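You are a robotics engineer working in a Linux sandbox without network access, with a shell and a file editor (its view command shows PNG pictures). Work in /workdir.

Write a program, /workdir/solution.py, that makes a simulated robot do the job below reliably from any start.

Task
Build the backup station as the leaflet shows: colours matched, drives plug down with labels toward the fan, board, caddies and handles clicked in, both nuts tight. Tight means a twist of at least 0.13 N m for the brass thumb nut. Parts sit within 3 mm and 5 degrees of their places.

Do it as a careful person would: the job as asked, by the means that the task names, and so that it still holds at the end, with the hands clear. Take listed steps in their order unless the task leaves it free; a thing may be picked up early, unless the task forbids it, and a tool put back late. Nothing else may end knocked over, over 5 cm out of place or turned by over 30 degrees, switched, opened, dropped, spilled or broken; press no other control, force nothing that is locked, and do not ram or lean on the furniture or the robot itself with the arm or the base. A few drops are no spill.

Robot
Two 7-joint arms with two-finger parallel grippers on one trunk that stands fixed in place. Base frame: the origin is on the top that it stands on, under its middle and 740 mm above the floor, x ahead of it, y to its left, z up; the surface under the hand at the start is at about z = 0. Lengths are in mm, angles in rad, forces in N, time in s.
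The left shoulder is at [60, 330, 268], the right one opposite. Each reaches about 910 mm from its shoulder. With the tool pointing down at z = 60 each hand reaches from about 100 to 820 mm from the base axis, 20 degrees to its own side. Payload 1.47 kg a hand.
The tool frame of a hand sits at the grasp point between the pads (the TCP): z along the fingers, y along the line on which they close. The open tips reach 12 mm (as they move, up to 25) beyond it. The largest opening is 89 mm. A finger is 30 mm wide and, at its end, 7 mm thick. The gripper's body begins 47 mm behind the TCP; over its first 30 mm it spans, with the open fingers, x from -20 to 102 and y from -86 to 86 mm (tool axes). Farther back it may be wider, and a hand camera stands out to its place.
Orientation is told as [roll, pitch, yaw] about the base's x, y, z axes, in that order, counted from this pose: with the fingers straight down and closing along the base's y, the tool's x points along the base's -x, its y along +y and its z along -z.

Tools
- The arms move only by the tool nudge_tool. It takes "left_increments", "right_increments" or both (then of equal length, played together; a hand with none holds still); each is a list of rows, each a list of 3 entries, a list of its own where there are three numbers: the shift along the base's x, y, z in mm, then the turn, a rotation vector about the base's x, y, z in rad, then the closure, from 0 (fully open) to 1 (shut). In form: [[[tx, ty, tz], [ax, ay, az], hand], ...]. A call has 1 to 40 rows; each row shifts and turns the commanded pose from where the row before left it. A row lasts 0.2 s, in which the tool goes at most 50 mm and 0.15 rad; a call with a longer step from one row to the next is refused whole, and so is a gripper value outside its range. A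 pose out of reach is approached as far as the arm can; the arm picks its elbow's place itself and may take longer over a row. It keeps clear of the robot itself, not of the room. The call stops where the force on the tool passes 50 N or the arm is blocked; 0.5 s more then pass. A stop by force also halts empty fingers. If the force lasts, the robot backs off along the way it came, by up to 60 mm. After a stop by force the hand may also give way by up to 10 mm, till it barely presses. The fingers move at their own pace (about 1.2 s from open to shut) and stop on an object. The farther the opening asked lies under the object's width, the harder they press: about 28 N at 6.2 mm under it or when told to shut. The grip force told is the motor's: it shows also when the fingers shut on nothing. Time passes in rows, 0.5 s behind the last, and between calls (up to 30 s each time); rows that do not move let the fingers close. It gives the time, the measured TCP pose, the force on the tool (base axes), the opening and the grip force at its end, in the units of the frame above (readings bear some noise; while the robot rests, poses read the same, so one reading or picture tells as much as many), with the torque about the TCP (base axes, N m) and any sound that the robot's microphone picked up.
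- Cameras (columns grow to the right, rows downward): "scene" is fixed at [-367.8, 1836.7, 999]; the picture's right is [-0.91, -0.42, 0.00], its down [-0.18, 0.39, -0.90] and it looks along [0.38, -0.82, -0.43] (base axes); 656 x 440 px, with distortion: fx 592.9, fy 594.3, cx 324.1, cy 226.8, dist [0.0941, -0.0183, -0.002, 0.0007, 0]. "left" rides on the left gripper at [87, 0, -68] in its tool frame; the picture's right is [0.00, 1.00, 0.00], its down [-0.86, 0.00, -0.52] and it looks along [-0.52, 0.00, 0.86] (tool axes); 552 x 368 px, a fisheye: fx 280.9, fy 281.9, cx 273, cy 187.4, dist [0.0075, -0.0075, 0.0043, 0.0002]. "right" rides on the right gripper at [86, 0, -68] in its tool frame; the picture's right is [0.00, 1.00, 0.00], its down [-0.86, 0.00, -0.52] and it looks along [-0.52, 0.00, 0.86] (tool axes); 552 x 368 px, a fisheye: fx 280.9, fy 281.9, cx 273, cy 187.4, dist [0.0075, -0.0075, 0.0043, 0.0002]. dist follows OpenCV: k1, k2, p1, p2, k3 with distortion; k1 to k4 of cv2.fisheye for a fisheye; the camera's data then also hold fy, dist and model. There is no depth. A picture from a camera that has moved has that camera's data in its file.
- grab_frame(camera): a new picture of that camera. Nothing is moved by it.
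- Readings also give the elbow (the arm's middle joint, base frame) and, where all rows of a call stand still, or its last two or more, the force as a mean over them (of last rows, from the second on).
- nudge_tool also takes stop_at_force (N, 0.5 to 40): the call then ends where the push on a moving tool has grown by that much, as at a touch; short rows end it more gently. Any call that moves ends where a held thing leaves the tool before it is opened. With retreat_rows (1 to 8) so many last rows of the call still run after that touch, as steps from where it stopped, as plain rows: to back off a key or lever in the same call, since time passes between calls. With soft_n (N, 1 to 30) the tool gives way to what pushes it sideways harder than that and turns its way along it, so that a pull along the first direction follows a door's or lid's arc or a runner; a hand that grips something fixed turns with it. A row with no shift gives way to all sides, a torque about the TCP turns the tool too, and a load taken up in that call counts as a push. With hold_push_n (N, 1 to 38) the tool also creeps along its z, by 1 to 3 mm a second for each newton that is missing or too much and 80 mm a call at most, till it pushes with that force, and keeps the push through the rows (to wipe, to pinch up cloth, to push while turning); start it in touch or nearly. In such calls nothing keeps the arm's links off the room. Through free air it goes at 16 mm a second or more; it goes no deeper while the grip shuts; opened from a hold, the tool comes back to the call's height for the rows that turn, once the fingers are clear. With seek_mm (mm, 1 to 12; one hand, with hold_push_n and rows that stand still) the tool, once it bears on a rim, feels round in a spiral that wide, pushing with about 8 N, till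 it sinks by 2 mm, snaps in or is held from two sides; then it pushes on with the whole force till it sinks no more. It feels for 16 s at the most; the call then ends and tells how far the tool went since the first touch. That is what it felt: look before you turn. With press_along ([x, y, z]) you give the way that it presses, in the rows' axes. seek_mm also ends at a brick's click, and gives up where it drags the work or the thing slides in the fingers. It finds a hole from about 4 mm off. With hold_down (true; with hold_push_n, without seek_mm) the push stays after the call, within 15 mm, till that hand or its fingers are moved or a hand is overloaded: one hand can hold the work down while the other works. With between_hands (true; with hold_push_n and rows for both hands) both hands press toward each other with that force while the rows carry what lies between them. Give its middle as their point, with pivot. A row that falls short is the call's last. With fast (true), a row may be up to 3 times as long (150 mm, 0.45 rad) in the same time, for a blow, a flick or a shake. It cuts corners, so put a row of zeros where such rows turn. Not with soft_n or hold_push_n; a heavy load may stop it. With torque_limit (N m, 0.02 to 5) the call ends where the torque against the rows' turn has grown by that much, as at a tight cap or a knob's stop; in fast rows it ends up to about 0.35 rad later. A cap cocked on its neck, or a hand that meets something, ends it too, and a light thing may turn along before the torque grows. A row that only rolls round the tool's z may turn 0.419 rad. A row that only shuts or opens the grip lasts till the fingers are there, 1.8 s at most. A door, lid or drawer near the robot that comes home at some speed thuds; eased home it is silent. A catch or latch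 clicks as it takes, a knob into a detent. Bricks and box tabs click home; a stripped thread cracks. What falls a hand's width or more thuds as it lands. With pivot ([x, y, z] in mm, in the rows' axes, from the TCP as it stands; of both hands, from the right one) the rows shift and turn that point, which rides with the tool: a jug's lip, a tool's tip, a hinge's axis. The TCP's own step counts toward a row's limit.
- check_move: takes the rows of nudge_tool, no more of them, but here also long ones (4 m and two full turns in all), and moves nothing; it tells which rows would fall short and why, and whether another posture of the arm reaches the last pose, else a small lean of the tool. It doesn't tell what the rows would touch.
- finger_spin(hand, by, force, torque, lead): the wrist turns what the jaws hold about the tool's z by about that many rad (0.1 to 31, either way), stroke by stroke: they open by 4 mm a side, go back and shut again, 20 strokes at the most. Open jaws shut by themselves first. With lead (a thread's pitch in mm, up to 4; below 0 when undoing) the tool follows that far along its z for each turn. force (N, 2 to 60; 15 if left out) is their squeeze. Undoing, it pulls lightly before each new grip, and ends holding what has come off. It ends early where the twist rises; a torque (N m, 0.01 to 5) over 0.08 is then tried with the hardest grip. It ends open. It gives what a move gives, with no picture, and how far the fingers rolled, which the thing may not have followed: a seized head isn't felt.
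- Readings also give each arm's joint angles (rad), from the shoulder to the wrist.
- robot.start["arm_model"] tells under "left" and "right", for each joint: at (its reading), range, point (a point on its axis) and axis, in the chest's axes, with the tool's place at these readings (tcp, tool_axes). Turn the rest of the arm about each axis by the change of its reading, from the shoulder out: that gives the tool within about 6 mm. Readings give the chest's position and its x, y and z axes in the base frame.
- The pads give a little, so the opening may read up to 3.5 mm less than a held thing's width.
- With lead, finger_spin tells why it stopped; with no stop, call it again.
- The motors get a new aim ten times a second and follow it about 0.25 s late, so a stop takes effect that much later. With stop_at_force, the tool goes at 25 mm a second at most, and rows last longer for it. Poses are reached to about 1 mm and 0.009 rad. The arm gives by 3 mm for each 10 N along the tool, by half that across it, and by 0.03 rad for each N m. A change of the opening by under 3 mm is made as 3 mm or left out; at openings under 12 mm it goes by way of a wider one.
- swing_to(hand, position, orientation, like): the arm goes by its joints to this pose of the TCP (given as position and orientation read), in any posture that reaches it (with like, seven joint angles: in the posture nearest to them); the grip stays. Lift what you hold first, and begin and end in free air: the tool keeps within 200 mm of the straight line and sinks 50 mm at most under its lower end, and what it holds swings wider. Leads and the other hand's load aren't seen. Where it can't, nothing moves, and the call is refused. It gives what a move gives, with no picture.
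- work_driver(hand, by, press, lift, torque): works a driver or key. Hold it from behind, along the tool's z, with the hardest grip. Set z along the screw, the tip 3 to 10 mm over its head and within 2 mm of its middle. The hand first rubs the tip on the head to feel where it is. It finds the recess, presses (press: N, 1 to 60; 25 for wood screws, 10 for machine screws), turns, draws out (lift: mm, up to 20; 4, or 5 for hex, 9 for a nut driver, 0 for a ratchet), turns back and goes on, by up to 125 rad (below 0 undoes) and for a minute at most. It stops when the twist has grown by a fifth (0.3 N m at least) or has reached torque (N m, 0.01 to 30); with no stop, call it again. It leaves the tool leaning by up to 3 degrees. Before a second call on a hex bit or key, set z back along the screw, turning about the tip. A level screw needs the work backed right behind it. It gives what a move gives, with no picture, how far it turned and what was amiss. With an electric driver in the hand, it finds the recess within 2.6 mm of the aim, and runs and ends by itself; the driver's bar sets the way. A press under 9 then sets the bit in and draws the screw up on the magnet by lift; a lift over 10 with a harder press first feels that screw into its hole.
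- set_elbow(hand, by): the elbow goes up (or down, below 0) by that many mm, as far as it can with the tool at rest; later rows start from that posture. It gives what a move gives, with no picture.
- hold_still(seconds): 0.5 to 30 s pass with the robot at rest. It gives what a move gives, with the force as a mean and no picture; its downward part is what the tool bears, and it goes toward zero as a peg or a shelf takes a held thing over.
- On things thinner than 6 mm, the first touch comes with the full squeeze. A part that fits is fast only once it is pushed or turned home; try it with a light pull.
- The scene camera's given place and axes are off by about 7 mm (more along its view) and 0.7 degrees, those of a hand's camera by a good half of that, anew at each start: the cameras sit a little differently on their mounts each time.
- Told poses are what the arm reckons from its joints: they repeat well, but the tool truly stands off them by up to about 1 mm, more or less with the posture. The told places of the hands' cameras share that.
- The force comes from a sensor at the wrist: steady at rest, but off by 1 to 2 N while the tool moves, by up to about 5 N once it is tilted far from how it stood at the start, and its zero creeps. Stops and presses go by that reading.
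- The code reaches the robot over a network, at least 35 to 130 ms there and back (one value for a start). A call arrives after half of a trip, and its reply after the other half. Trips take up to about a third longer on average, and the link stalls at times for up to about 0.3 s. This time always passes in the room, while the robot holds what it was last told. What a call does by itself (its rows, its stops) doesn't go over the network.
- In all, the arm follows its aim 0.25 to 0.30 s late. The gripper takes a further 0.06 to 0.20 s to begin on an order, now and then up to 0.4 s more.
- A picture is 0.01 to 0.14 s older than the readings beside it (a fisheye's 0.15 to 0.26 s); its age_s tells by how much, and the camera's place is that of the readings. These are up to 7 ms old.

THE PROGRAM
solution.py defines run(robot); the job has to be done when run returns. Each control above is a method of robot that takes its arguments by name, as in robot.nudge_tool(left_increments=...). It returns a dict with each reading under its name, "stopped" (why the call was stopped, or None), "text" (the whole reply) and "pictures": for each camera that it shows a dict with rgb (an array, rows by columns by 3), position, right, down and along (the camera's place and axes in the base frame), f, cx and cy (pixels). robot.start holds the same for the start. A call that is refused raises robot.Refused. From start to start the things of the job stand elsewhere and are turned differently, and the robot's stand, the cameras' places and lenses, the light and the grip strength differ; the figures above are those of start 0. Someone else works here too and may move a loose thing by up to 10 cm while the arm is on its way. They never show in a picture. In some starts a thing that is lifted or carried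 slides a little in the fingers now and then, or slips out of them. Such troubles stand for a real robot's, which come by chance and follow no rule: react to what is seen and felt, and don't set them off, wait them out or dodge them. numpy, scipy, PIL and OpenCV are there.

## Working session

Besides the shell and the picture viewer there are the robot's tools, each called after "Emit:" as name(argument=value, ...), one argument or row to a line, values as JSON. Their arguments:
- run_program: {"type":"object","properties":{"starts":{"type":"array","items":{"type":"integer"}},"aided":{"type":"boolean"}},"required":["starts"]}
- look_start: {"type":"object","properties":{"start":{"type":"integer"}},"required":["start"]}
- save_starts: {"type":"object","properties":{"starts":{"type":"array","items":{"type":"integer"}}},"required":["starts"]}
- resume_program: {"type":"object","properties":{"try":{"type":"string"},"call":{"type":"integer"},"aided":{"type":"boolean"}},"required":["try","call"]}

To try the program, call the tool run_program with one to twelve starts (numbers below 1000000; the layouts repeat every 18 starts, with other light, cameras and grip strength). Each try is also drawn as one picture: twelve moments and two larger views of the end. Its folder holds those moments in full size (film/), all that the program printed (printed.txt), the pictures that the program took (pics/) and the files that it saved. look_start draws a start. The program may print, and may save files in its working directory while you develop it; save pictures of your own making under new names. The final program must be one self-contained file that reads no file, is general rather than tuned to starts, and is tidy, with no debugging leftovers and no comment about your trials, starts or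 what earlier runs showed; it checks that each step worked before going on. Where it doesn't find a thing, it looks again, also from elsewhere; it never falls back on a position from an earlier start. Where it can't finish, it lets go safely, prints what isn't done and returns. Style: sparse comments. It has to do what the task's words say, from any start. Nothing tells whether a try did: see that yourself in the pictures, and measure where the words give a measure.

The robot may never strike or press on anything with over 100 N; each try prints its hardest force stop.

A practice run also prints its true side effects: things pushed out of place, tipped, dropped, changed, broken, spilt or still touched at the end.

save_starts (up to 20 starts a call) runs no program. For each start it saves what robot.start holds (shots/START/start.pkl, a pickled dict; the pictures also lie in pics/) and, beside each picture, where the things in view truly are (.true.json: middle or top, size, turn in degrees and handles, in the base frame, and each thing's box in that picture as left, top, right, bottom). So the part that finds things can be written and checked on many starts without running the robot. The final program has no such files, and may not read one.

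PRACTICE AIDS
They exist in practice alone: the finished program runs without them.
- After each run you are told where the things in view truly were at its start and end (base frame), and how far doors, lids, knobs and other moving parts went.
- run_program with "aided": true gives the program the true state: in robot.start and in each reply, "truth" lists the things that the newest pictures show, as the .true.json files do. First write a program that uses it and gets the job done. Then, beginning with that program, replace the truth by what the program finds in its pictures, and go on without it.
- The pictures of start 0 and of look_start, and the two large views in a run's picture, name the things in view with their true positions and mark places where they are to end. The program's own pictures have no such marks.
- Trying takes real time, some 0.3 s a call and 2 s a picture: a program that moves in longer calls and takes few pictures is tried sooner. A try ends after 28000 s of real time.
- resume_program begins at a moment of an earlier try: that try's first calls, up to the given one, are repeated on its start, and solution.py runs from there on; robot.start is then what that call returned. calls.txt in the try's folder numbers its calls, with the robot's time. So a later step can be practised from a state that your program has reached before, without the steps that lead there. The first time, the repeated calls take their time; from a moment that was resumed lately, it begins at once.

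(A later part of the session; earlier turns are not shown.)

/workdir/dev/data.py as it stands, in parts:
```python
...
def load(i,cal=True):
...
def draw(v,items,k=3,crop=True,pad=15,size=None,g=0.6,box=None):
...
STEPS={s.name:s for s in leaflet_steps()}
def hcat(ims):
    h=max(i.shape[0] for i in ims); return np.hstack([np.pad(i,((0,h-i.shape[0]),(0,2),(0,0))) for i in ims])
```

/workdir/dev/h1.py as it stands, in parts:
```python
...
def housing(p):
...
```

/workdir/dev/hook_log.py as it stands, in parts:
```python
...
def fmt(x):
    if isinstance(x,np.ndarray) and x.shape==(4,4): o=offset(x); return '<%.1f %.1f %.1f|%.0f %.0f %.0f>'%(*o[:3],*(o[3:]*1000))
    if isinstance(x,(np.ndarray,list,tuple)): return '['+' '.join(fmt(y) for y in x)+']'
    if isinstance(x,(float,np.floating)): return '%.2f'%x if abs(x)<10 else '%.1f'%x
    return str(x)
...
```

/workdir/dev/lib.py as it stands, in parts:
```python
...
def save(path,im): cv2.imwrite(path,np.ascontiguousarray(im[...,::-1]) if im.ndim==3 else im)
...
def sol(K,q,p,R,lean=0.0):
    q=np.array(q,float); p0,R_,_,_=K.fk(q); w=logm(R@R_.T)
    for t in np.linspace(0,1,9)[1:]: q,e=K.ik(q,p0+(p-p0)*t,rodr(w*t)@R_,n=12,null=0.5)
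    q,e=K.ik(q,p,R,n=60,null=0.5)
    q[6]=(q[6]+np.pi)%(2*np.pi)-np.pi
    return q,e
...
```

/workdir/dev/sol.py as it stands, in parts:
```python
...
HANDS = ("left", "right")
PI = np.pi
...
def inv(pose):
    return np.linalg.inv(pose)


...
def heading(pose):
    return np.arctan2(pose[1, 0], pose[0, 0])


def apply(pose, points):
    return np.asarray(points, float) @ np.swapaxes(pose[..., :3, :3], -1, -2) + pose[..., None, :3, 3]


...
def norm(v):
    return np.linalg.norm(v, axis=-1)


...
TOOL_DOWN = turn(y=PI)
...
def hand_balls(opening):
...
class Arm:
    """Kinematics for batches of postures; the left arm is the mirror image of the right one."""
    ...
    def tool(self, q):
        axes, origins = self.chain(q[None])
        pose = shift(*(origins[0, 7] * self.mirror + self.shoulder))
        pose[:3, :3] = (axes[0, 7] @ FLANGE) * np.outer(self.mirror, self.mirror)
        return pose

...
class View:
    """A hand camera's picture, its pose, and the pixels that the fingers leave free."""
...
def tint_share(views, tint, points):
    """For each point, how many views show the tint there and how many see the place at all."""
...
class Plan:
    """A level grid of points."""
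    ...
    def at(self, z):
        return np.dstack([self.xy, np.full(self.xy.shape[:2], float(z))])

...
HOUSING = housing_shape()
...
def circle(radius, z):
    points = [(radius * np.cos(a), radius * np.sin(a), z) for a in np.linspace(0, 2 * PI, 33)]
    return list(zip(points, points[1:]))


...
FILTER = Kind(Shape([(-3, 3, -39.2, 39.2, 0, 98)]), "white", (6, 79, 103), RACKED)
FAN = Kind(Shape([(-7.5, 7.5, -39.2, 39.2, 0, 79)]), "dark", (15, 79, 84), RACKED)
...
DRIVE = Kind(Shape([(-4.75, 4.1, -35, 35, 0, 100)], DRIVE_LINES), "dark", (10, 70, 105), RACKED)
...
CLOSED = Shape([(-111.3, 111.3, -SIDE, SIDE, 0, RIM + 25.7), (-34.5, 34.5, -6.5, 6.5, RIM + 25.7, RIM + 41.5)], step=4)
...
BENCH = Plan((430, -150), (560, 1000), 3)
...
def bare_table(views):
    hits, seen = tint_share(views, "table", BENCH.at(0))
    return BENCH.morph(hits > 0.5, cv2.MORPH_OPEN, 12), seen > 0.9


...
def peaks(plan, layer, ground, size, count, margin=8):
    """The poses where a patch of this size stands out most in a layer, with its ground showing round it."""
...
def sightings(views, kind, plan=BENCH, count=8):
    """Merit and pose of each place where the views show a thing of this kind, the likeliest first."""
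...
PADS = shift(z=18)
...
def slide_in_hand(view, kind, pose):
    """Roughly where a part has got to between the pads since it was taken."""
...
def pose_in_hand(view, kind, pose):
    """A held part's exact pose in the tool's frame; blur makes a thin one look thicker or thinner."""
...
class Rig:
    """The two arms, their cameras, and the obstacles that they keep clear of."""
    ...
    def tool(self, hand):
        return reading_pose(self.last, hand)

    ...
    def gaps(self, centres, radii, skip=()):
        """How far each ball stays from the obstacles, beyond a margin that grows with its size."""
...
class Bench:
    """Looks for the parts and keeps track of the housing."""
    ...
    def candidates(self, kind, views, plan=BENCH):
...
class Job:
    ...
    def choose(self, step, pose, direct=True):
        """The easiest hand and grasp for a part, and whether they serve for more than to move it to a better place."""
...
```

Emit:
run_program(
  starts=[36,37,38,40,43,47],
)

```text
start 36: the program ran to its end; ended at 471 s after 346 calls; force stops 0; side effects: none; picture: runs/018_start36/film.png
truly, at the start (base frame, mm): backup station housing middle [458.0, -16.0, 68.0], turned -98.0 degrees; backup drive middle [498.0, 317.0, 56.0], turned -94.0 degrees; backup drive middle [495.0, 279.0, 56.0], turned 86.0 degrees; backup drive middle [493.0, 241.0, 56.0], turned 86.0 degrees; backup drive middle [490.0, 204.0, 56.0], turned -94.0 degrees; case fan middle [487.0, 160.0, 46.0], turned -94.0 degrees; dust filter middle [384.0, -446.0, 55.0], turned -87.0 degrees; station lid middle [270.0, -6.0, 21.0], turned 24.0 degrees; red caddy middle [376.0, -278.0, 52.0], turned -87.0 degrees; red caddy handle middle [651.0, 238.0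, 8.0], turned -12.0 degrees; yellow caddy middle [381.0, -367.0, 52.0], turned -87.0 degrees; yellow caddy handle middle [305.0, 356.0, 8.0], turned -132.0 degrees; green caddy middle [374.0, -233.0, 52.0], turned -87.0 degrees; green caddy handle middle [363.0, 141.0, 8.0], turned 107.0 degrees; blue caddy middle [378.0, -323.0, 52.0], turned -87.0 degrees; blue caddy handle middle [249.0, 212.0, 8.0], turned -137.0 degrees
truly, at the end (base frame, mm): backup station housing middle [458.0, -16.0, 68.0], turned -98.0 degrees; backup drive middle [498.0, 317.0, 56.0], turned -94.0 degrees; backup drive middle [495.0, 279.0, 56.0], turned 86.0 degrees; backup drive middle [493.0, 241.0, 56.0], turned 86.0 degrees; backup drive middle [490.0, 204.0, 56.0], turned -94.0 degrees; case fan middle [448.0, -76.0, 64.0], turned -98.0 degrees; dust filter middle [446.0, -99.0, 59.0], turned 82.0 degrees; station lid middle [270.0, -6.0, 21.0], turned 24.0 degrees; red caddy middle [376.0, -278.0, 52.0], turned -87.0 degrees; red caddy handle middle [651.0, 238.0, 8.0], turned -12.0 degrees; yellow caddy middle [381.0, -367.0, 52.0], turned -87.0 degrees; yellow caddy handle middle [305.0, 356.0, 8.0], turned -132.0 degrees; green caddy middle [457.0, -20.0, 57.0], turned -98.0 degrees; green caddy handle middle [363.0, 141.0, 8.0], turned 107.0 degrees; blue caddy middle [453.0, -48.0, 56.0], turned -98.0 degrees; blue caddy handle middle [249.0, 212.0, 8.0], turned -137.0 degrees
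dust filter: it does not go home; trying again
fan: stopped in row 5 (left hand): the held thing left the tool; the commanded pose is now the measured one; trying again
fan: it jams on the way in; trying again
green caddy: it does not go home; trying again
green caddy: it does not go home; trying again
green caddy: it does not go home; trying again

start 37: the program ran to its end; ended at 316 s after 214 calls; force stops 0; side effects: wn drive is still touched; picture: runs/018_start37/film.png
truly, at the start (base frame, mm): backup station housing middle [476.0, 3.0, 68.0], turned -91.0 degrees; backup drive middle [491.0, 325.0, 56.0], turned -94.0 degrees; backup drive middle [489.0, 287.0, 56.0], turned 86.0 degrees; backup drive middle [486.0, 249.0, 56.0], turned 86.0 degrees; backup drive middle [483.0, 211.0, 56.0], turned -94.0 degrees; case fan middle [480.0, 167.0, 46.0], turned -94.0 degrees; dust filter middle [388.0, -412.0, 55.0], turned -93.0 degrees; station lid middle [297.0, 10.0, 21.0], turned -92.0 degrees; red caddy middle [396.0, -243.0, 52.0], turned -93.0 degrees; red caddy handle middle [369.0, 267.0, 10.0], turned -76.0 degrees; yellow caddy middle [392.0, -333.0, 52.0], turned -93.0 degrees; yellow caddy handle middle [258.0, 356.0, 8.0], turned -89.0 degrees; green caddy middle [398.0, -199.0, 52.0], turned -93.0 degrees; green caddy handle middle [337.0, 171.0, 10.0], turned -124.0 degrees; blue caddy middle [394.0, -288.0, 52.0], turned -93.0 degrees; blue caddy handle middle [204.0, 239.0, 8.0], turned 160.0 degrees
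truly, at the end (base frame, mm): backup station housing middle [476.0, 3.0, 68.0], turned -91.0 degrees; backup drive middle [492.0, 329.0, 56.0], turned -93.0 degrees; backup drive middle [490.0, 288.0, 56.0], turned 87.0 degrees; backup drive middle [488.0, 249.0, 56.0], turned 87.0 degrees; backup drive middle [485.0, 212.0, 56.0], turned -93.0 degrees; case fan middle [483.0, 168.0, 46.0], turned -93.0 degrees; dust filter middle [475.0, -81.0, 59.0], turned -90.0 degrees; station lid middle [297.0, 10.0, 21.0], turned -92.0 degrees; red caddy middle [396.0, -243.0, 52.0], turned -93.0 degrees; red caddy handle middle [369.0, 267.0, 10.0], turned -76.0 degrees; yellow caddy middle [392.0, -333.0, 52.0], turned -93.0 degrees; yellow caddy handle middle [258.0, 356.0, 8.0], turned -89.0 degrees; green caddy middle [398.0, -199.0, 52.0], turned -93.0 degrees; green caddy handle middle [337.0, 171.0, 10.0], turned -124.0 degrees; blue caddy middle [394.0, -288.0, 52.0], turned -93.0 degrees; blue caddy handle middle [204.0, 239.0, 8.0], turned 160.0 degrees
fan: the fingers missed it; trying again
fan: the fingers missed it; trying again
fan: the fingers missed it; trying again

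start 38: the program ran to its end; ended at 375 s after 271 calls; force stops 0; side effects: none; picture: runs/018_start38/film.png
truly, at the start (base frame, mm): backup station housing middle [418.0, -93.0, 68.0], turned -106.0 degrees; backup drive middle [519.0, 235.0, 56.0], turned -99.0 degrees; backup drive middle [513.0, 197.0, 56.0], turned 81.0 degrees; backup drive middle [507.0, 160.0, 56.0], turned 81.0 degrees; backup drive middle [502.0, 122.0, 56.0], turned -99.0 degrees; case fan middle [495.0, 79.0, 46.0], turned -99.0 degrees; dust filter middle [356.0, -470.0, 55.0], turned -99.0 degrees; station lid middle [177.0, -114.0, 21.0], turned -146.0 degrees; red caddy middle [382.0, -303.0, 52.0], turned -99.0 degrees; red caddy handle middle [225.0, 40.0, 8.0], turned 107.0 degrees; yellow caddy middle [368.0, -392.0, 52.0], turned -99.0 degrees; yellow caddy handle middle [359.0, 283.0, 10.0], turned -97.0 degrees; green caddy middle [389.0, -259.0, 52.0], turned -99.0 degrees; green caddy handle middle [297.0, 140.0, 8.0], turned -7.0 degrees; blue caddy middle [375.0, -348.0, 52.0], turned -99.0 degrees; blue caddy handle middle [371.0, 72.0, 8.0], turned 163.0 degrees
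truly, at the end (base frame, mm): backup station housing middle [418.0, -93.0, 68.0], turned -107.0 degrees; backup drive middle [519.0, 235.0, 56.0], turned -99.0 degrees; backup drive middle [513.0, 197.0, 56.0], turned 81.0 degrees; backup drive middle [507.0, 160.0, 56.0], turned 81.0 degrees; backup drive middle [502.0, 122.0, 56.0], turned -99.0 degrees; case fan middle [401.0, -152.0, 64.0], turned -107.0 degrees; dust filter middle [394.0, -174.0, 59.0], turned 73.0 degrees; station lid middle [177.0, -114.0, 21.0], turned -146.0 degrees; red caddy middle [382.0, -303.0, 52.0], turned -99.0 degrees; red caddy handle middle [225.0, 40.0, 8.0], turned 107.0 degrees; yellow caddy handle middle [359.0, 283.0, 10.0], turned -97.0 degrees; green caddy middle [389.0, -259.0, 52.0], turned -99.0 degrees; green caddy handle middle [297.0, 140.0, 8.0], turned -7.0 degrees; blue caddy middle [409.0, -124.0, 57.0], turned -107.0 degrees; blue caddy handle middle [371.0, 72.0, 8.0], turned 163.0 degrees; controller board middle [441.0, -18.0, 60.0], turned -106.0 degrees
fan: it jams on the way in; trying again
blue caddy: it does not go home; trying again
blue caddy: it does not go home; trying again
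blue caddy: it does not go home; trying again

start 40: the program ran to its end; ended at 687 s after 510 calls; force stops 0; side effects: none; picture: runs/018_start40/film.png
truly, at the start (base frame, mm): backup station housing middle [481.0, -20.0, 68.0], turned -103.0 degrees; backup drive middle [481.0, 312.0, 56.0], turned -94.0 degrees; backup drive middle [478.0, 274.0, 56.0], turned 86.0 degrees; backup drive middle [475.0, 236.0, 56.0], turned 86.0 degrees; backup drive middle [473.0, 198.0, 56.0], turned -94.0 degrees; case fan middle [470.0, 154.0, 46.0], turned -94.0 degrees; dust filter middle [331.0, -425.0, 55.0], turned -103.0 degrees; station lid middle [290.0, 35.0, 21.0], turned 87.0 degrees; red caddy middle [368.0, -260.0, 52.0], turned -103.0 degrees; red caddy handle middle [195.0, 230.0, 8.0], turned -172.0 degrees; yellow caddy middle [348.0, -348.0, 52.0], turned -103.0 degrees; yellow caddy handle middle [244.0, 350.0, 8.0], turned -173.0 degrees; green caddy middle [378.0, -216.0, 52.0], turned -103.0 degrees; green caddy handle middle [359.0, 219.0, 10.0], turned -95.0 degrees; blue caddy middle [358.0, -304.0, 52.0], turned -103.0 degrees; blue caddy handle middle [360.0, 276.0, 10.0], turned -79.0 degrees
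truly, at the end (base frame, mm): backup station housing middle [481.0, -21.0, 68.0], turned -103.0 degrees; backup drive middle [473.0, -52.0, 64.0], turned -103.0 degrees; backup drive middle [478.0, 274.0, 56.0], turned 86.0 degrees; backup drive middle [475.0, 236.0, 56.0], turned 86.0 degrees; backup drive middle [473.0, 198.0, 56.0], turned -94.0 degrees; case fan middle [467.0, -80.0, 64.0], turned -103.0 degrees; dust filter middle [462.0, -103.0, 59.0], turned -103.0 degrees; station lid middle [290.0, 35.0, 21.0], turned 87.0 degrees; red caddy middle [493.0, 30.0, 56.0], turned -103.0 degrees; red caddy handle middle [195.0, 230.0, 8.0], turned -172.0 degrees; yellow caddy middle [487.0, 2.0, 56.0], turned -103.0 degrees; yellow caddy handle middle [244.0, 350.0, 8.0], turned -173.0 degrees; green caddy middle [480.0, -25.0, 56.0], turned -103.0 degrees; green caddy handle middle [359.0, 219.0, 10.0], turned -95.0 degrees; blue caddy middle [474.0, -52.0, 56.0], turned -103.0 degrees; blue caddy handle middle [360.0, 276.0, 10.0], turned -79.0 degrees
dust filter: it does not go home; trying again
dust filter: it does not go home; trying again
dust filter: it does not go home; trying again
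fan: it jams on the way in; trying again
drive in the green caddy: the left arm has no free way; trying again

start 43: the program ran to its end; ended at 724 s after 528 calls; force stops 0; side effects: none; picture: runs/018_start43/film.png
truly, at the start (base frame, mm): backup station housing middle [390.0, -96.0, 68.0], turned -92.0 degrees; backup drive middle [474.0, 274.0, 56.0], turned -104.0 degrees; backup drive middle [465.0, 237.0, 56.0], turned 76.0 degrees; backup drive middle [455.0, 201.0, 56.0], turned 76.0 degrees; backup drive middle [446.0, 164.0, 56.0], turned -104.0 degrees; case fan middle [435.0, 121.0, 46.0], turned -104.0 degrees; dust filter middle [323.0, -455.0, 55.0], turned -100.0 degrees; station lid middle [204.0, 99.0, 21.0], turned 165.0 degrees; red caddy middle [351.0, -289.0, 52.0], turned -100.0 degrees; red caddy handle middle [262.0, -121.0, 8.0], turned -153.0 degrees; yellow caddy middle [336.0, -377.0, 52.0], turned -100.0 degrees; yellow caddy handle middle [278.0, 189.0, 10.0], turned -132.0 degrees; green caddy middle [359.0, -244.0, 52.0], turned -100.0 degrees; green caddy handle middle [235.0, 330.0, 8.0], turned 93.0 degrees; blue caddy middle [344.0, -333.0, 52.0], turned -100.0 degrees; blue caddy handle middle [311.0, 241.0, 10.0], turned -105.0 degrees
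truly, at the end (base frame, mm): backup station housing middle [390.0, -96.0, 68.0], turned -92.0 degrees; backup drive middle [389.0, -128.0, 64.0], turned -93.0 degrees; backup drive middle [391.0, -72.0, 64.0], turned -92.0 degrees; backup drive middle [455.0, 201.0, 56.0], turned 76.0 degrees; backup drive middle [390.0, -100.0, 64.0], turned -92.0 degrees; case fan middle [388.0, -158.0, 64.0], turned -92.0 degrees; dust filter middle [387.0, -180.0, 59.0], turned 88.0 degrees; station lid middle [204.0, 99.0, 21.0], turned 165.0 degrees; red caddy middle [392.0, -44.0, 56.0], turned -92.0 degrees; red caddy handle middle [262.0, -121.0, 8.0], turned -153.0 degrees; yellow caddy middle [391.0, -72.0, 56.0], turned -92.0 degrees; yellow caddy handle middle [278.0, 189.0, 10.0], turned -132.0 degrees; green caddy middle [390.0, -100.0, 56.0], turned -92.0 degrees; green caddy handle middle [235.0, 330.0, 8.0], turned 93.0 degrees; blue caddy middle [389.0, -128.0, 56.0], turned -92.0 degrees; blue caddy handle middle [311.0, 241.0, 10.0], turned -105.0 degrees
blue caddy: it does not go home; trying again
drive in the red caddy: the left arm has no free way; trying again

start 47: the program ran to its end; ended at 389 s after 287 calls; force stops 0; side effects: none; picture: runs/018_start47/film.png
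truly, at the start (base frame, mm): backup station housing middle [433.0, -309.0, 68.0], turned -86.0 degrees; backup drive middle [442.0, 70.0, 56.0], turned -85.0 degrees; backup drive middle [446.0, 32.0, 56.0], turned 95.0 degrees; backup drive middle [449.0, -6.0, 56.0], turned 95.0 degrees; backup drive middle [453.0, -43.0, 56.0], turned -85.0 degrees; case fan middle [457.0, -87.0, 46.0], turned -85.0 degrees; dust filter middle [483.0, -695.0, 55.0], turned -88.0 degrees; station lid middle [269.0, -451.0, 21.0], turned 105.0 degrees; red caddy middle [477.0, -526.0, 52.0], turned -88.0 degrees; red caddy handle middle [190.0, -42.0, 8.0], turned -10.0 degrees; yellow caddy middle [480.0, -616.0, 52.0], turned -88.0 degrees; yellow caddy handle middle [128.0, -60.0, 8.0], turned 151.0 degrees; green caddy middle [476.0, -481.0, 52.0], turned -88.0 degrees; green caddy handle middle [286.0, -247.0, 8.0], turned -96.0 degrees; blue caddy middle [479.0, -571.0, 52.0], turned -88.0 degrees; blue caddy handle middle [333.0, 10.0, 8.0], turned 167.0 degrees
truly, at the end (base frame, mm): backup station housing middle [433.0, -309.0, 68.0], turned -86.0 degrees; backup drive middle [442.0, 70.0, 56.0], turned -85.0 degrees; backup drive middle [446.0, 32.0, 56.0], turned 95.0 degrees; backup drive middle [449.0, -6.0, 56.0], turned 95.0 degrees; backup drive middle [453.0, -43.0, 56.0], turned -85.0 degrees; case fan middle [436.0, -369.0, 64.0], turned 94.0 degrees; dust filter middle [438.0, -393.0, 60.0], turned 94.0 degrees; station lid middle [269.0, -451.0, 21.0], turned 105.0 degrees; red caddy middle [477.0, -526.0, 52.0], turned -88.0 degrees; red caddy handle middle [190.0, -42.0, 8.0], turned -10.0 degrees; yellow caddy middle [480.0, -616.0, 52.0], turned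 -88.0 degrees; yellow caddy handle middle [128.0, -60.0, 8.0], turned 151.0 degrees; green caddy middle [433.0, -313.0, 57.0], turned -86.0 degrees; green caddy handle middle [286.0, -247.0, 8.0], turned -96.0 degrees; blue caddy middle [435.0, -341.0, 56.0], turned -86.0 degrees; blue caddy handle middle [333.0, 10.0, 8.0], turned 167.0 degrees
dust filter: it does not go home; trying again
green caddy: it does not go home; trying again
green caddy: it does not go home; trying again
green caddy: it does not go home; trying again
```

```bash
cd /workdir/dev; ./lg ../runs/018_start36 | cut -c1-170 | head -120
```

```text
c24 p7 housing 0.64 <460.1 -15.6 -0.2|3 3 -1717>
c36 p11 calibrate left 4 0.72 <0.3 -1.6 -0.1|-0 -0 2>
c49 p15 calibrate right 4 0.79 <0.1 -0.2 -0.0|0 1 -3>
c49 p15 == board
c49 p15 candidates [[0.69 [383.5 -410.5]] [0.2 [400.0 -442.4]]]
c55 p17 front [-0.01 0.21]
c59 p18 close right True 0.64 [0.08 0.0] <383.0 -410.4 6.0|2 0 -1531>
c65 p18 taken 10.1 <0.1 0.0 -0.9|0 -1 -0>
c70 p19 in hand 0.66 <-0.6 -0.3 0.6|1 3 -4>
c70 p19 housing 0.79 <-1.3 -0.2 0.2|0 0 1>
c73 p20 in hand 0.63 <-0.7 -0.2 0.7|-2 2 -5>
c73 p20 housing 0.78 <0.5 0.2 -0.0|0 1 -0>
c79 p20 bore 9.26 4.86 [-0.1 -0.3 0.4]
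c80 p20 fed <0.7 -0.5 77.7|-3 3 3>
c81 p20 down <1.0 -0.9 7.8|-3 3 3> [-0.2 -0.2 0.2]
c90 p21 touch 2.34
c91 p21 push 14 [-0.11 -0.12 13.6] 2.14
c92 p21 ! nudge_tool {'heard': 'snap'}
c92 p21 push 26 [0.89 0.58 23.9] 0.94
c93 p21 proud 1.04 [0.69 1.58 2.86] snap
c94 p21 == dust filter
c94 p21 candidates [[0.51 [385.6 -446.2]] [0.26 [383.3 -408.9]] [0.22 [488.7 525.3]]]
c98 p22 close right True 0.99 [1.01 0.0] <384.8 -446.7 5.9|-0 0 1622>
c102 p22 taken 6.0 <0.3 0.0 0.2|-0 0 0>
c107 p23 in hand 0.96 <-0.2 -0.0 0.2|-0 0 1>
c107 p23 housing 0.91 <0.9 -0.3 0.5|0 1 0>
c110 p24 in hand 0.99 <-0.3 -0.1 0.4|-1 1 1>
c110 p24 housing 0.88 <-0.1 0.1 0.2|0 1 -1>
c116 p24 bore 5.05 3.45 [-0.1 -0.3 3.3]
c120 p24 bore 3.15 -1.05 [0.8 0.8 3.7]
c121 p24 fed <1.3 -0.5 77.1|9 3 1>
c122 p24 down <1.3 0.2 11.8|7 1 1> [1.6 0.2 3.4]
c131 p25 touch 12.6
c133 p25 push 10 [0.88 0.18 3.4] 3.74
c134 p25 proud 3.74 [1.18 0.48 3.6] 
c135 p25 TROUBLE it does not go home
c146 p28 touch 3.24
c147 p28 push 10 [1.21 0.03 4.67] 0.34
c148 p28 proud 0.24 [0.01 -0.47 3.17] 
c149 p28 == fan
c149 p28 candidates [[0.49 [489.2 159.0]] [0.32 [494.5 314.2]] [0.27 [384.0 -444.3]] [0.23 [526.4 689.9]] [0.21 [491.9 202.0]]]
c153 p29 close left True 0.6 [1.88 0.01] <487.6 160.0 6.0|-0 -0 1506>
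c159 p29 taken 14.9 <-0.1 0.0 0.3|-0 0 0>
c160 p29 ! nudge_tool {'stopped': ' the held thing left the tool'}
c160 p29 TROUBLE stopped in row 5 (left hand): the held thing left the tool; the commanded pose is now the measured one
c161 p29 lost 0.0 <487.9 160.0 31.3|-0 -0 1504>
c166 p31 candidates [[0.49 [489.2 159.0]] [0.32 [494.5 314.2]] [0.27 [384.0 -444.3]] [0.23 [526.4 689.9]] [0.21 [491.9 202.0]]]
c170 p32 close left True 0.59 [1.01 0.0] <487.1 159.2 6.0|-0 -0 1504>
c173 p32 taken 14.9 <0.3 0.0 -0.6|0 1 0>
c180 p33 in hand 0.42 <1.2 -0.4 8.0|8 167 -2>
c180 p33 housing 0.76 <0.3 -0.2 -0.5|1 0 2>
c183 p34 in hand 0.4 <1.1 -0.4 7.9|14 167 -2>
c183 p34 housing 0.74 <0.1 -0.1 -0.3|1 -0 -1>
c188 p34 fed <0.3 0.2 62.4|1 -2 1>
c191 p34 bore 54.0 54.0 [1.1 -0.7 11.5]
c191 p34 down <0.2 0.1 61.6|5 3 1> [1.1 -0.7 11.5]
c192 p34 TROUBLE it jams on the way in
c201 p37 in hand 0.79 <-0.9 -0.1 1.0|3 -5 -1>
c201 p37 housing 0.76 <0.0 -0.4 -0.2|0 -0 -0>
c204 p38 in hand 0.69 <-0.9 -0.2 0.9|3 -6 -2>
c204 p38 housing 0.74 <-0.1 0.6 -0.4|0 -0 -0>
c210 p38 bore 10.1 5.51 [0.6 -0.2 0.3]
c211 p38 fed <-0.5 1.3 63.6|-3 -1 1>
c212 p38 down <-0.2 0.9 14.4|-3 -1 1> [0.2 -0.1 0.1]
c221 p39 touch -0.66
c222 p39 push 10 [1.23 -0.76 8.97] -0.36
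c223 p39 proud -0.36 [0.23 -0.46 2.67] 
c224 p39 == blue caddy
c224 p39 candidates [[0.5 [378.9 -322.4]] [0.24 [383.1 -408.6]] [0.23 [417.2 -310.9]]]
c228 p40 close right True 0.73 [0.75 0.0] <378.4 -322.9 5.9|-1 0 1620>
c231 p40 taken 14.9 <0.1 0.0 0.6|0 3 0>
c237 p41 in hand 0.75 <-0.0 0.1 -0.1|2 -4 -2>
c237 p41 housing 0.77 <-0.2 0.1 0.2|0 1 -3>
c240 p42 in hand 0.74 <0.0 0.0 -0.1|1 -4 -1>
c240 p42 housing 0.8 <0.2 0.4 0.1|1 0 0>
c245 p42 fed <0.3 0.3 77.4|-0 4 -3>
c246 p42 down <-0.7 0.3 20.7|-0 4 -3> [0.2 0.2 -0.3]
c255 p43 touch 2.04
c256 p43 push 14 [0.46 0.62 12.0] 1.64
c257 p43 ! nudge_tool {'heard': 'snap'}
c257 p43 push 26 [-1.04 -1.18 25.9] 0.74
c258 p43 proud 1.04 [1.66 0.92 2.96] snap
c259 p43 == green caddy
c259 p43 candidates [[0.52 [374.6 -232.4]]]
c265 p44 close left True 0.71 [0.91 0.01] <373.8 -232.2 6.0|0 -1 1622>
c271 p44 taken 14.9 <0.1 0.0 0.2|-0 -4 0>
c276 p45 in hand 0.67 <0.1 -0.2 -0.1|-5 -4 1>
c276 p45 housing 0.73 <-0.2 -0.5 -0.2|0 0 4>
c279 p46 in hand 0.7 <-0.0 -0.3 0.1|-4 -4 3>
c279 p46 housing 0.71 <-0.2 0.1 -0.4|2 -1 -1>
c285 p46 bore 8.5 4.8 [-0.1 0.2 0.1]
c286 p46 fed <0.4 1.1 78.0|-1 4 5>
c287 p46 down <0.2 0.9 10.8|-1 4 5> [0.0 -0.5 0.7]
c296 p47 touch 1.84
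c297 p47 push 14 [-0.33 0.03 12.9] 1.64
c298 p47 push 26 [-0.13 0.63 25.1] 1.44
c299 p47 proud 1.84 [-0.13 -0.17 5.87] 
c300 p47 TROUBLE it does not go home
c312 p50 touch 1.94
c313 p50 push 14 [0.16 -0.28 13.0] 1.64
c314 p50 push 26 [-0.54 0.42 25.3] 1.44
c315 p50 proud 1.84 [0.66 -0.18 5.14] 
c316 p50 TROUBLE it does not go home
c327 p53 touch 1.84
c328 p53 push 14 [0.39 0.14 13.2] 1.54
c329 p53 push 26 [-0.71 0.54 25.4] 1.34
c330 p53 proud 1.84 [0.59 0.04 3.18] 
c331 p53 TROUBLE it does not go home
c342 p56 touch 2.04
c343 p56 push 14 [0.39 0.06 13.2] 1.64
c344 p56 push 26 [-0.31 0.26 24.9] 1.34
c345 p56 proud 1.74 [-0.11 -0.04 5.22] 
c346 p56 FAILED Traceback (most recent call last):
```

```bash
cd /workdir/dev; cat > st <<'EOF'
#!/bin/bash
# st RUN 'step regex' : log lines of these steps
./lg ../runs/$1* | awk -v p="$2" '/ == /{on=($0~p)} on' | cut -c1-${3:-150}
EOF
chmod +x st; ./st 018_start37 fan; ./st 018_start40 'filter|fan|green'|grep -v -e housing -e candid; tail -12 ../runs/018_start40/log.txt
```

```text
c134 p25 == fan
c134 p25 candidates [[0.46 [481.0 167.8]] [0.3 [479.8 209.8]] [0.3 [490.0 317.9]] [0.28 [484.9 248.5]] [0.26 [387.9 -418.2]]]
c138 p26 close left True 0.54 [10.1 0.0] <471.2 215.1 6.0|1 -0 1500>
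c142 p27 close left True 0.47 [1.03 0.0] <472.0 214.5 6.0|0 0 1497>
c145 p27 missed 9.6
c146 p27 TROUBLE the fingers missed it
c152 p29 candidates [[0.46 [481.0 167.8]] [0.3 [479.8 209.8]] [0.3 [490.0 317.9]] [0.28 [484.9 248.5]] [0.26 [387.9 -418.2]]]
c157 p30 close right True 0.47 [1.0 0.0] <473.0 214.2 6.0|0 -0 1492>
c163 p30 missed 9.6
c164 p30 TROUBLE the fingers missed it
c170 p32 candidates [[0.46 [481.0 167.8]] [0.3 [479.8 209.8]] [0.3 [490.0 317.9]] [0.28 [484.9 248.5]] [0.26 [387.9 -418.2]]]
c174 p33 close right True 0.31 [6.41 0.07] <479.3 213.1 6.0|0 -0 1420>
c177 p34 candidates [[0.43 [490.7 318.6]] [0.4 [486.0 286.7]] [0.37 [481.6 198.1]] [0.35 [480.5 168.4]] [0.31 [486.7 244.9]]]
c183 p35 close left True 0.51 [13.5 0.0] <503.9 321.7 6.0|0 0 1494>
c187 p36 close left True 0.51 [1.93 0.0] <502.1 321.0 6.0|-0 -0 1496>
c193 p36 missed 9.6
c194 p36 TROUBLE the fingers missed it
c200 p38 candidates [[0.46 [481.0 167.8]] [0.3 [479.8 209.8]] [0.3 [490.0 317.9]] [0.28 [484.9 248.5]] [0.26 [387.9 -418.2]]]
c204 p39 close left True 0.47 [10.5 0.0] <494.3 328.0 6.0|-0 0 1498>
c208 p40 close left True 0.51 [8.85 0.01] <492.1 336.6 6.0|1 -1 1490>
c212 p41 close left True 0.51 [4.51 0.03] <487.7 337.3 6.0|-0 0 1522>
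c214 p41 FAILED Traceback (most recent call last):
c94 p21 == dust filter
c99 p22 close right True 0.94 [1.39 0.0] <330.8 -425.2 5.9|-1 1 1351>
c105 p22 taken 5.9 <0.4 0.0 0.6|0 -1 0>
c111 p23 in hand 0.95 <-0.5 -0.1 0.2|1 2 -1>
c114 p24 in hand 0.99 <-0.5 -0.1 0.3|-0 2 -0>
c120 p24 bore 5.74 1.94 [0.2 -0.1 4.6]
c124 p24 bore 1.84 -1.36 [2.3 0.8 4.5]
c125 p24 fed <-1.3 0.9 76.6|-4 3 5>
c126 p24 down <-0.6 0.2 13.0|-4 4 3> [-0.8 -1.0 4.5]
c135 p25 touch 12.2
c137 p25 proud 7.24 [-0.59 0.21 3.06] 
c138 p25 TROUBLE it does not go home
c148 p28 touch 7.34
c150 p28 proud 7.14 [-1.27 -0.46 4.2] 
c151 p28 TROUBLE it does not go home
c161 p31 touch 6.94
c162 p31 push 10 [1.51 1.11 4.14] 3.54
c163 p31 proud 3.54 [0.61 0.01 3.34] 
c164 p31 TROUBLE it does not go home
c175 p34 touch 3.24
c176 p34 push 10 [1.28 0.19 4.49] 0.04
c177 p34 proud 0.04 [0.88 0.19 3.39] 
c178 p34 == fan
c182 p35 close left True 0.79 [0.4 0.01] <469.9 154.5 6.0|-0 -0 1499>
c188 p35 taken 15.2 <0.5 0.0 0.8|0 -2 0>
c194 p36 in hand 0.32 <0.3 -0.0 9.5|1 177 -0>
c197 p37 in hand 0.41 <0.1 0.3 9.5|-6 178 1>
c202 p37 fed <0.9 -0.7 64.3|4 -0 -2>
c205 p37 bore 54.2 54.0 [1.3 -0.7 12.0]
c205 p37 down <0.6 -0.8 58.7|7 7 -3> [1.3 -0.7 12.0]
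c206 p37 TROUBLE it jams on the way in
c215 p40 in hand 0.85 <-0.6 -0.1 0.5|1 -3 -1>
c218 p41 in hand 0.58 <-0.6 -0.1 0.3|1 -4 -1>
c223 p41 fed <0.0 -0.3 64.9|-1 -1 0>
c224 p41 down <-0.0 -0.1 12.8|-1 -1 0> [-0.2 -0.4 0.3]
c233 p42 touch -0.76
c234 p42 push 10 [-0.48 -0.33 10.5] -0.86
c235 p42 proud -0.76 [0.92 -0.53 2.52] 
c273 p46 == green caddy
c279 p47 close left True 0.72 [1.06 0.01] <377.7 -216.2 6.0|-0 -1 1350>
c285 p47 taken 14.8 <0.1 0.0 -0.4|0 3 0>
c290 p48 in hand 0.77 <-0.5 0.0 0.7|-1 -8 -2>
c293 p49 in hand 0.78 <-0.5 0.0 0.8|-1 -8 -2>
c299 p49 bore 8.46 3.66 [-0.1 -0.4 -0.4]
c300 p49 fed <0.6 0.8 78.5|1 1 2>
c301 p49 down <0.0 1.1 10.2|1 1 2> [0.0 -0.4 -0.2]
c310 p50 touch 1.84
c311 p50 push 14 [-0.19 0.31 13.7] 1.44
c312 p50 ! nudge_tool {'heard': 'snap'}
c312 p50 push 26 [-0.79 1.01 24.4] 0.44
c313 p50 proud 0.74 [1.61 -1.39 4.06] snap
c436 p64 == drive in the green caddy
c442 p66 front [0.36 0.28]
c446 p67 close left True 0.18 [0.08 0.0] <454.6 678.0 6.0|-0 -0 1536>
c455 p70 front [0.34 0.32]
c459 p71 close left True 0.18 [4.42 0.05] <435.5 716.8 6.1|0 0 1534>
c465 p73 front [0.3 0.36]
c469 p74 close left True 0.21 [4.97 0.01] <381.9 805.8 6.1|-0 -1 3117>
c478 p77 front [0.27 0.24]
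c482 p78 close left True 0.22 [13.1 0.0] <452.0 899.6 6.0|-0 0 3105>
c488 p80 front [0.35 0.42]
c492 p81 close left True 0.21 [7.26 0.0] <487.0 710.8 6.0|-0 0 -36>
c501 p84 front [0.41 0.33]
c505 p85 close left True 0.22 [0.02 0.0] <488.7 733.2 5.8|0 0 -36>
c505 p85 TROUBLE the left arm has no free way
c510 p87 FAILED ightings
 687 c510 p87 FAILED ightings
    for spot, contrast in peaks(plan, hits / np.maximum(seen, 1), np.minimum(ground, 1), kind.patch[:2], count):
                          ~~~~~^^^^^^^^^^^^^^^^^^^^^^^^^^^^^^^^^^^^^^^^^^^^^^^^^^^^^^^^^^^^^^^^^^^^^^^^^^^^^^^^
  File "solution.py", line 628, in peaks
    score = cv2.filter2D(layer, -1, inner - 0.8 * outer) * np.minimum(1.4 * cv2.filter2D(ground, -1, outer), 1)
                                                                            ~~~~~~~~~~~~^^^^^^^^^^^^^^^^^^^
cv2.error: OpenCV(4.12.0) :-1: error: (-5:Bad argument) in function 'filter2D'
> Overload resolution failed:
>  - src is not a numpy array, neither a scalar
>  - Expected Ptr<cv::UMat> for argument 'src'
```

```bash
cd /workdir/dev; cat > state.py <<'EOF'
from data import *
class Bot: pass
def job_at(run,k):
    """offline Job as it stood at the beginning of step k (arms parked)"""
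    d=glob.glob('/workdir/runs/'+run)[0]; job=Job.__new__(Job); job.rig=r=Rig.__new__(Rig); job.bench=b=Bench.__new__(Bench)
    rd,vs,b.housing,b.emptied,c=pickle.load(open(d+'/state%d.pkl'%k,'rb'))[:5]; r.__dict__.update(rd)
    r.arms={h:Arm(rd['start'],h) for h in HANDS}; b.rig=r; job.held=None; job.missed=[]; b.shape=CLOSED if k>15 else HOUSING; b.views=[]
    for x in vs: v=View.__new__(View); v.__dict__.update(x); v.rgb=v.rgb.astype(np.float32); v.free=v.free.astype(np.float32); v.hsv=cv2.cvtColor(v.rgb,cv2.COLOR_RGB2HSV); b.views.append(v)
    r.last={}
    for h in HANDS: setq(r,h,r.parking[h]); r.last[h+'_opening']=30
    return job
def setq(r,h,q):
    T=r.arms[h].tool(np.array(q,float)); r.last[h+'_joint angles']=q; r.last[h+'_position']=T[:3,3]; r.last[h+'_orientation']=Rotation.from_matrix((T@TOOL_DOWN)[:3,:3]).as_euler('xyz')
exec(open('hook_log.py').read().split('def note')[0])
sol.note=lambda *a:print(*map(fmt,a))
EOF
cat > /tmp/t.py <<'EOF'
from state import *
j=job_at('018_start37',2); s=STEPS['fan']; r=j.rig
for k,(p,h) in r.obstacles.items(): print(k,fmt(p),h)
c=j.bench.candidates(FAN,j.bench.views); print([fmt(x) for x in c])
print(j.choose(s,c[0]))
for g in s.grasps:
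    T=c[0]@g.pose; b=hand_balls(g.opening); C=apply(T,b[:,:3])
    for n in r.obstacles:
        gp=r.gaps(C,b[:,3],[x for x in r.obstacles if x!=n])
        if gp.min()<10: print(n,gp.min().round(1),b[gp.argmin()])
EOF
./py /tmp/t.py; ./st 018_start43 'blue caddy|red caddy'|grep -v -e housing | tail -42
```

```text
table <0.0 0.0 -251.0|0 0 0> [2000. 2000.  249.]
things <525.0 -50.0 62.5|0 0 0> [ 375.  1050.    62.5]
mast <-102.5 0.0 600.0|0 0 0> [147.5  45.  600. ]
side wall <-43.4 -788.5 950.0|-0 -0 -1626> [ 300. 2000. 1050.]
front wall <1049.7 -78.9 950.0|0 0 -75> [ 300. 2000. 1050.]
housing <476.8 2.5 50.0|-0 -0 -1593> [112.  45.  50.]
stud -1 <479.1 105.9 117.5|-0 -0 -1593> [ 4.   4.  17.5]
stud 1 <474.5 -101.0 117.5|-0 -0 -1593> [ 4.   4.  17.5]
leaflet <679.8 -27.1 57.2|18 523 -68> [ 87. 221. 214.]
rack of the board <390.0 -376.1 13.0|-0 -0 -1629> [26. 53. 13.]
rack of the dust filter <388.4 -412.5 13.0|0 0 1515> [26. 53. 13.]
  candidates [[0.47 [481.0 167.8]] [0.30 [479.8 209.8]] [0.30 [490.0 317.9]] [0.28 [484.8 248.5]] [0.26 [387.9 -418.2]]]
['<481.0 167.8 6.1|-0 -0 1490>', '<479.8 209.8 6.0|-0 0 1497>', '<490.0 317.9 6.0|-0 -0 1649>', '<484.8 248.5 6.2|0 0 1496>']
False
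things -55.8 [ 11.5  -18.5   20.67   4.  ]
stud -1 -1.0 [  0.  -57.1 -49.6   9. ]
things -55.8 [-11.5   18.5   20.67   4.  ]
stud -1 -1.0 [  0.   57.1 -49.6   9. ]
c300 p47 in hand 0.67 <-0.5 -0.1 0.7|-0 -4 3>
c306 p47 bore 8.5 5.2 [0.1 1.1 0.4]
c307 p47 fed <-0.5 1.3 78.1|2 0 6>
c308 p47 down <-0.6 1.5 8.9|2 1 6> [0.2 0.0 -0.1]
c317 p48 touch 1.44
c318 p48 push 14 [-0.17 0.17 12.6] 1.14
c319 p48 ! nudge_tool {'heard': 'snap'}
c319 p48 push 26 [0.43 0.87 23.1] 0.04
c320 p48 proud 0.24 [1.23 1.27 4.16] snap
c321 p48 == drive in the blue caddy
c321 p48 candidates [[0.44 [474.8 275.7]] [0.41 [446.5 165.7]] [0.35 [466.1 238.4]] [0.27 [506.6 648.9]] [0.23 [428.4 786.5]]]
c327 p50 front [0.14 0.28]
c332 p51 close left True 0.61 [0.77 0.01] <473.7 274.0 5.6|2 -0 -1825>
c336 p51 taken 70.0 <-0.1 0.0 0.5|0 2 0>
c341 p52 in hand 0.69 <-0.0 0.2 0.7|0 -8 -2>
c344 p53 in hand 0.8 <-0.1 0.1 0.8|1 -9 -4>
c350 p53 bore 8.87 4.67 [1.1 0.0 0.7]
c351 p53 fed <-1.3 -0.2 75.6|-6 4 1>
c352 p53 down <-0.7 -0.4 6.8|-6 2 1> [0.1 0.6 0.6]
c361 p54 touch 0.04
c362 p54 push 14 [-0.24 0.38 13.0] -0.06
c363 p54 push 26 [-1.24 1.08 26.2] -0.06
c364 p54 proud -0.16 [-0.74 0.18 4.04] 
c453 p66 == drive in the red caddy
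c453 p66 candidates [[0.44 [474.8 275.7]] [0.41 [446.5 165.7]] [0.35 [466.1 238.4]] [0.27 [506.6 648.9]] [0.23 [428.4 786.5]]]
c460 p68 front [0.38 0.38]
c464 p69 close left True 0.11 [0.26 0.01] <502.2 649.0 6.0|0 0 2782>
c467 p70 candidates [[0.27 [454.0 657.8]] [0.24 [552.0 702.5]] [0.21 [482.2 677.3]]]
c473 p72 front [0.28 0.29]
c477 p73 close left True 0.15 [9.5 0.08] <452.0 677.0 6.0|0 -0 -1739>
c483 p75 front [0.37 0.29]
c487 p76 close left True 0.18 [9.96 0.01] <429.2 777.1 6.1|-0 -1 3002>
c490 p77 candidates [[0.23 [442.4 847.0]] [0.21 [427.1 745.8]]]
c496 p79 front [0.33 0.34]
c500 p80 close left True 0.19 [4.27 0.01] <433.2 842.2 6.0|-0 -0 -147>
c506 p82 front [0.32 0.37]
c510 p83 close left True 0.17 [8.27 0.16] <471.6 632.7 6.0|0 1 -628>
c513 p84 candidates [[0.27 [492.7 659.7]] [0.24 [457.7 635.1]] [0.21 [410.1 473.1]]]
c519 p86 front [0.34 0.28]
c523 p87 close left True 0.21 [0.03 0.0] <501.8 662.9 6.1|0 -0 2978>
c523 p87 TROUBLE the left arm has no free way
c528 p89 FAILED ightings
```

```bash
cd /workdir/dev; cat > /tmp/t.py <<'EOF'
from state import *
ims=[]
for run in ('018_start40','018_start43','018_start47'):
    j=job_at(run,2); V=j.bench.views
    hits,seen=tint_share(V,'dark',BENCH.at(105)); L=hits/np.maximum(seen,1)
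    w=np.minimum(tint_share(V,'wood',BENCH.at(26))[0],1); bare,sn=bare_table(V)
    im=(np.dstack([L,bare*0.4+sn*0.15,w*0.7])*255).astype(np.uint8)
    for sp,c in peaks(BENCH,L,w,DRIVE.patch[:2],8):
        u=((sp[:2,3]-BENCH.xy[0,0])/3).astype(int); cv2.circle(im,(int(u[1]),int(u[0])),3,(255,255,255),-1)
    ims.append(im[::-1,::-1][60:])
save('/tmp/a.png',np.vstack(ims))
EOF
./py /tmp/t.py
```

```text
(no output)
```

View /tmp/a.png

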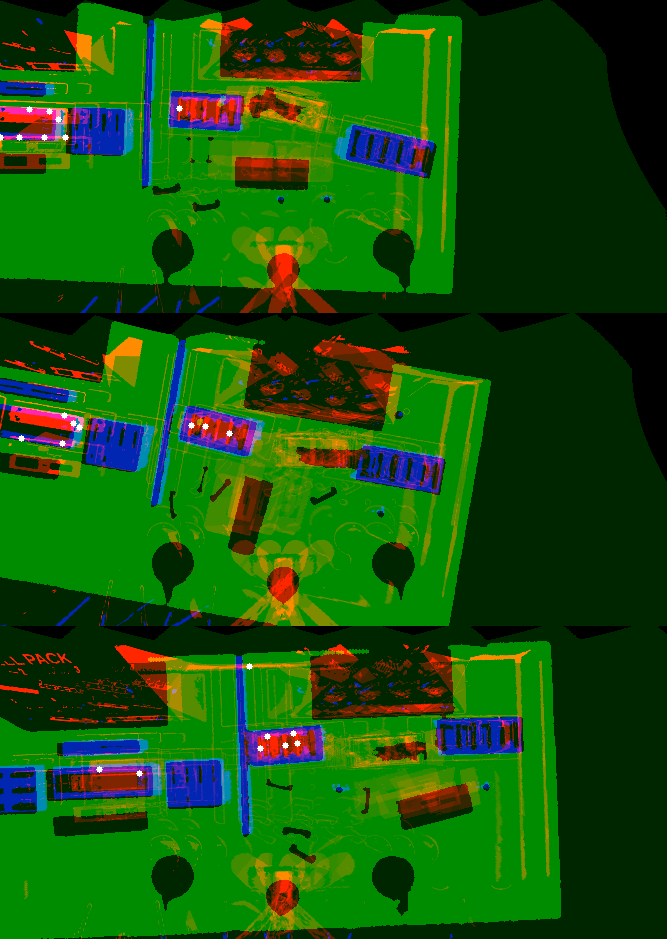

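```bash
cd /workdir/dev
cat > cand.py <<'EOF'
from state import *
import sys
sol.note=lambda *a:None
runs=sorted(os.path.basename(os.path.dirname(p)) for p in glob.glob('/workdir/runs/%s*/state0.pkl'%(sys.argv[1] if len(sys.argv)>1 else '')))
for run in runs:
    i=int(run.split('start')[1])
    try: j=job_at(run,0)
    except Exception as e: print(run,e); continue
    b=j.bench; area=Plan((430,b.housing[1,3]),(430,530),3); out=run+' '
    for kind,name in ((DRIVE,'backup drive'),(FAN,'case fan'),(FILTER,'dust filter')):
        tr=get(i,name); f=sightings(b.views,kind,area)
        def tag(p):
            for t in tr:
                d=norm(p[:2,3]-t['centre'][:2]); a=abs((heading(p)-np.radians(t['yaw'])+PI/2)%PI-PI/2)
                if d<8 and a<0.15: return '*'
            return ''
        out+=' | '+' '.join('%d%s'%(m*100,tag(p)) for m,p in f[:6 if kind is DRIVE else 3])
    print(out)
EOF
./py cand.py
```

```text
011_start1 'start'
011_start7 'start'
012_start19 'start'
012_start20 'start'
012_start27 'start'
018_start36  | 39* 34* 33* 27 22 21 | 48* 31 27 | 52* 27 16
018_start37  | 48* 43* 39* 33* 27 25 | 46* 30 30 | 34* 31 18
018_start38  | 47* 42* 40* 38* 24 21 | 62* 26 26 | 61* 31 16
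018_start40  | 51* 40* 39* 37* 26 20 | 56* 30 26 | 55* 28 21
018_start43  | 43* 40* 35* 32* 20 16 | 45* 24 24 | 57* 24 19
018_start47  | 43* 42* 36* 27 26 23 | 43* 37 29 | 55* 32 19
```

```bash
cd /workdir/dev; cat > /tmp/t.py <<'EOF'
from state import *
ims=[]
for run,k in (('018_start36',33),('018_start40',36)):
    v=Run(run)[k]; t=v.extra[1][0]; s=slide_in_hand(v,FAN,t)
    for p in (t,s):
        q,sh=pose_in_hand(v,FAN,p); print(sh,fmt(inv(PADS)@q@inv(t)@PADS))
    ims.append(draw(v,[(FAN.shape,v.tool@t),(FAN.shape,v.tool@s)],3,pad=25))
save('/tmp/a.png',hcat(ims))
EOF
./py /tmp/t.py
```

```text
0.6216177 <-0.1 -0.1 0.0|0 1 -1>
0.41634107 <1.2 -0.4 8.0|8 167 -2>
0.55216163 <-0.3 -0.2 0.0|1 0 -1>
0.31749552 <0.3 -0.0 9.5|1 177 -0>
```

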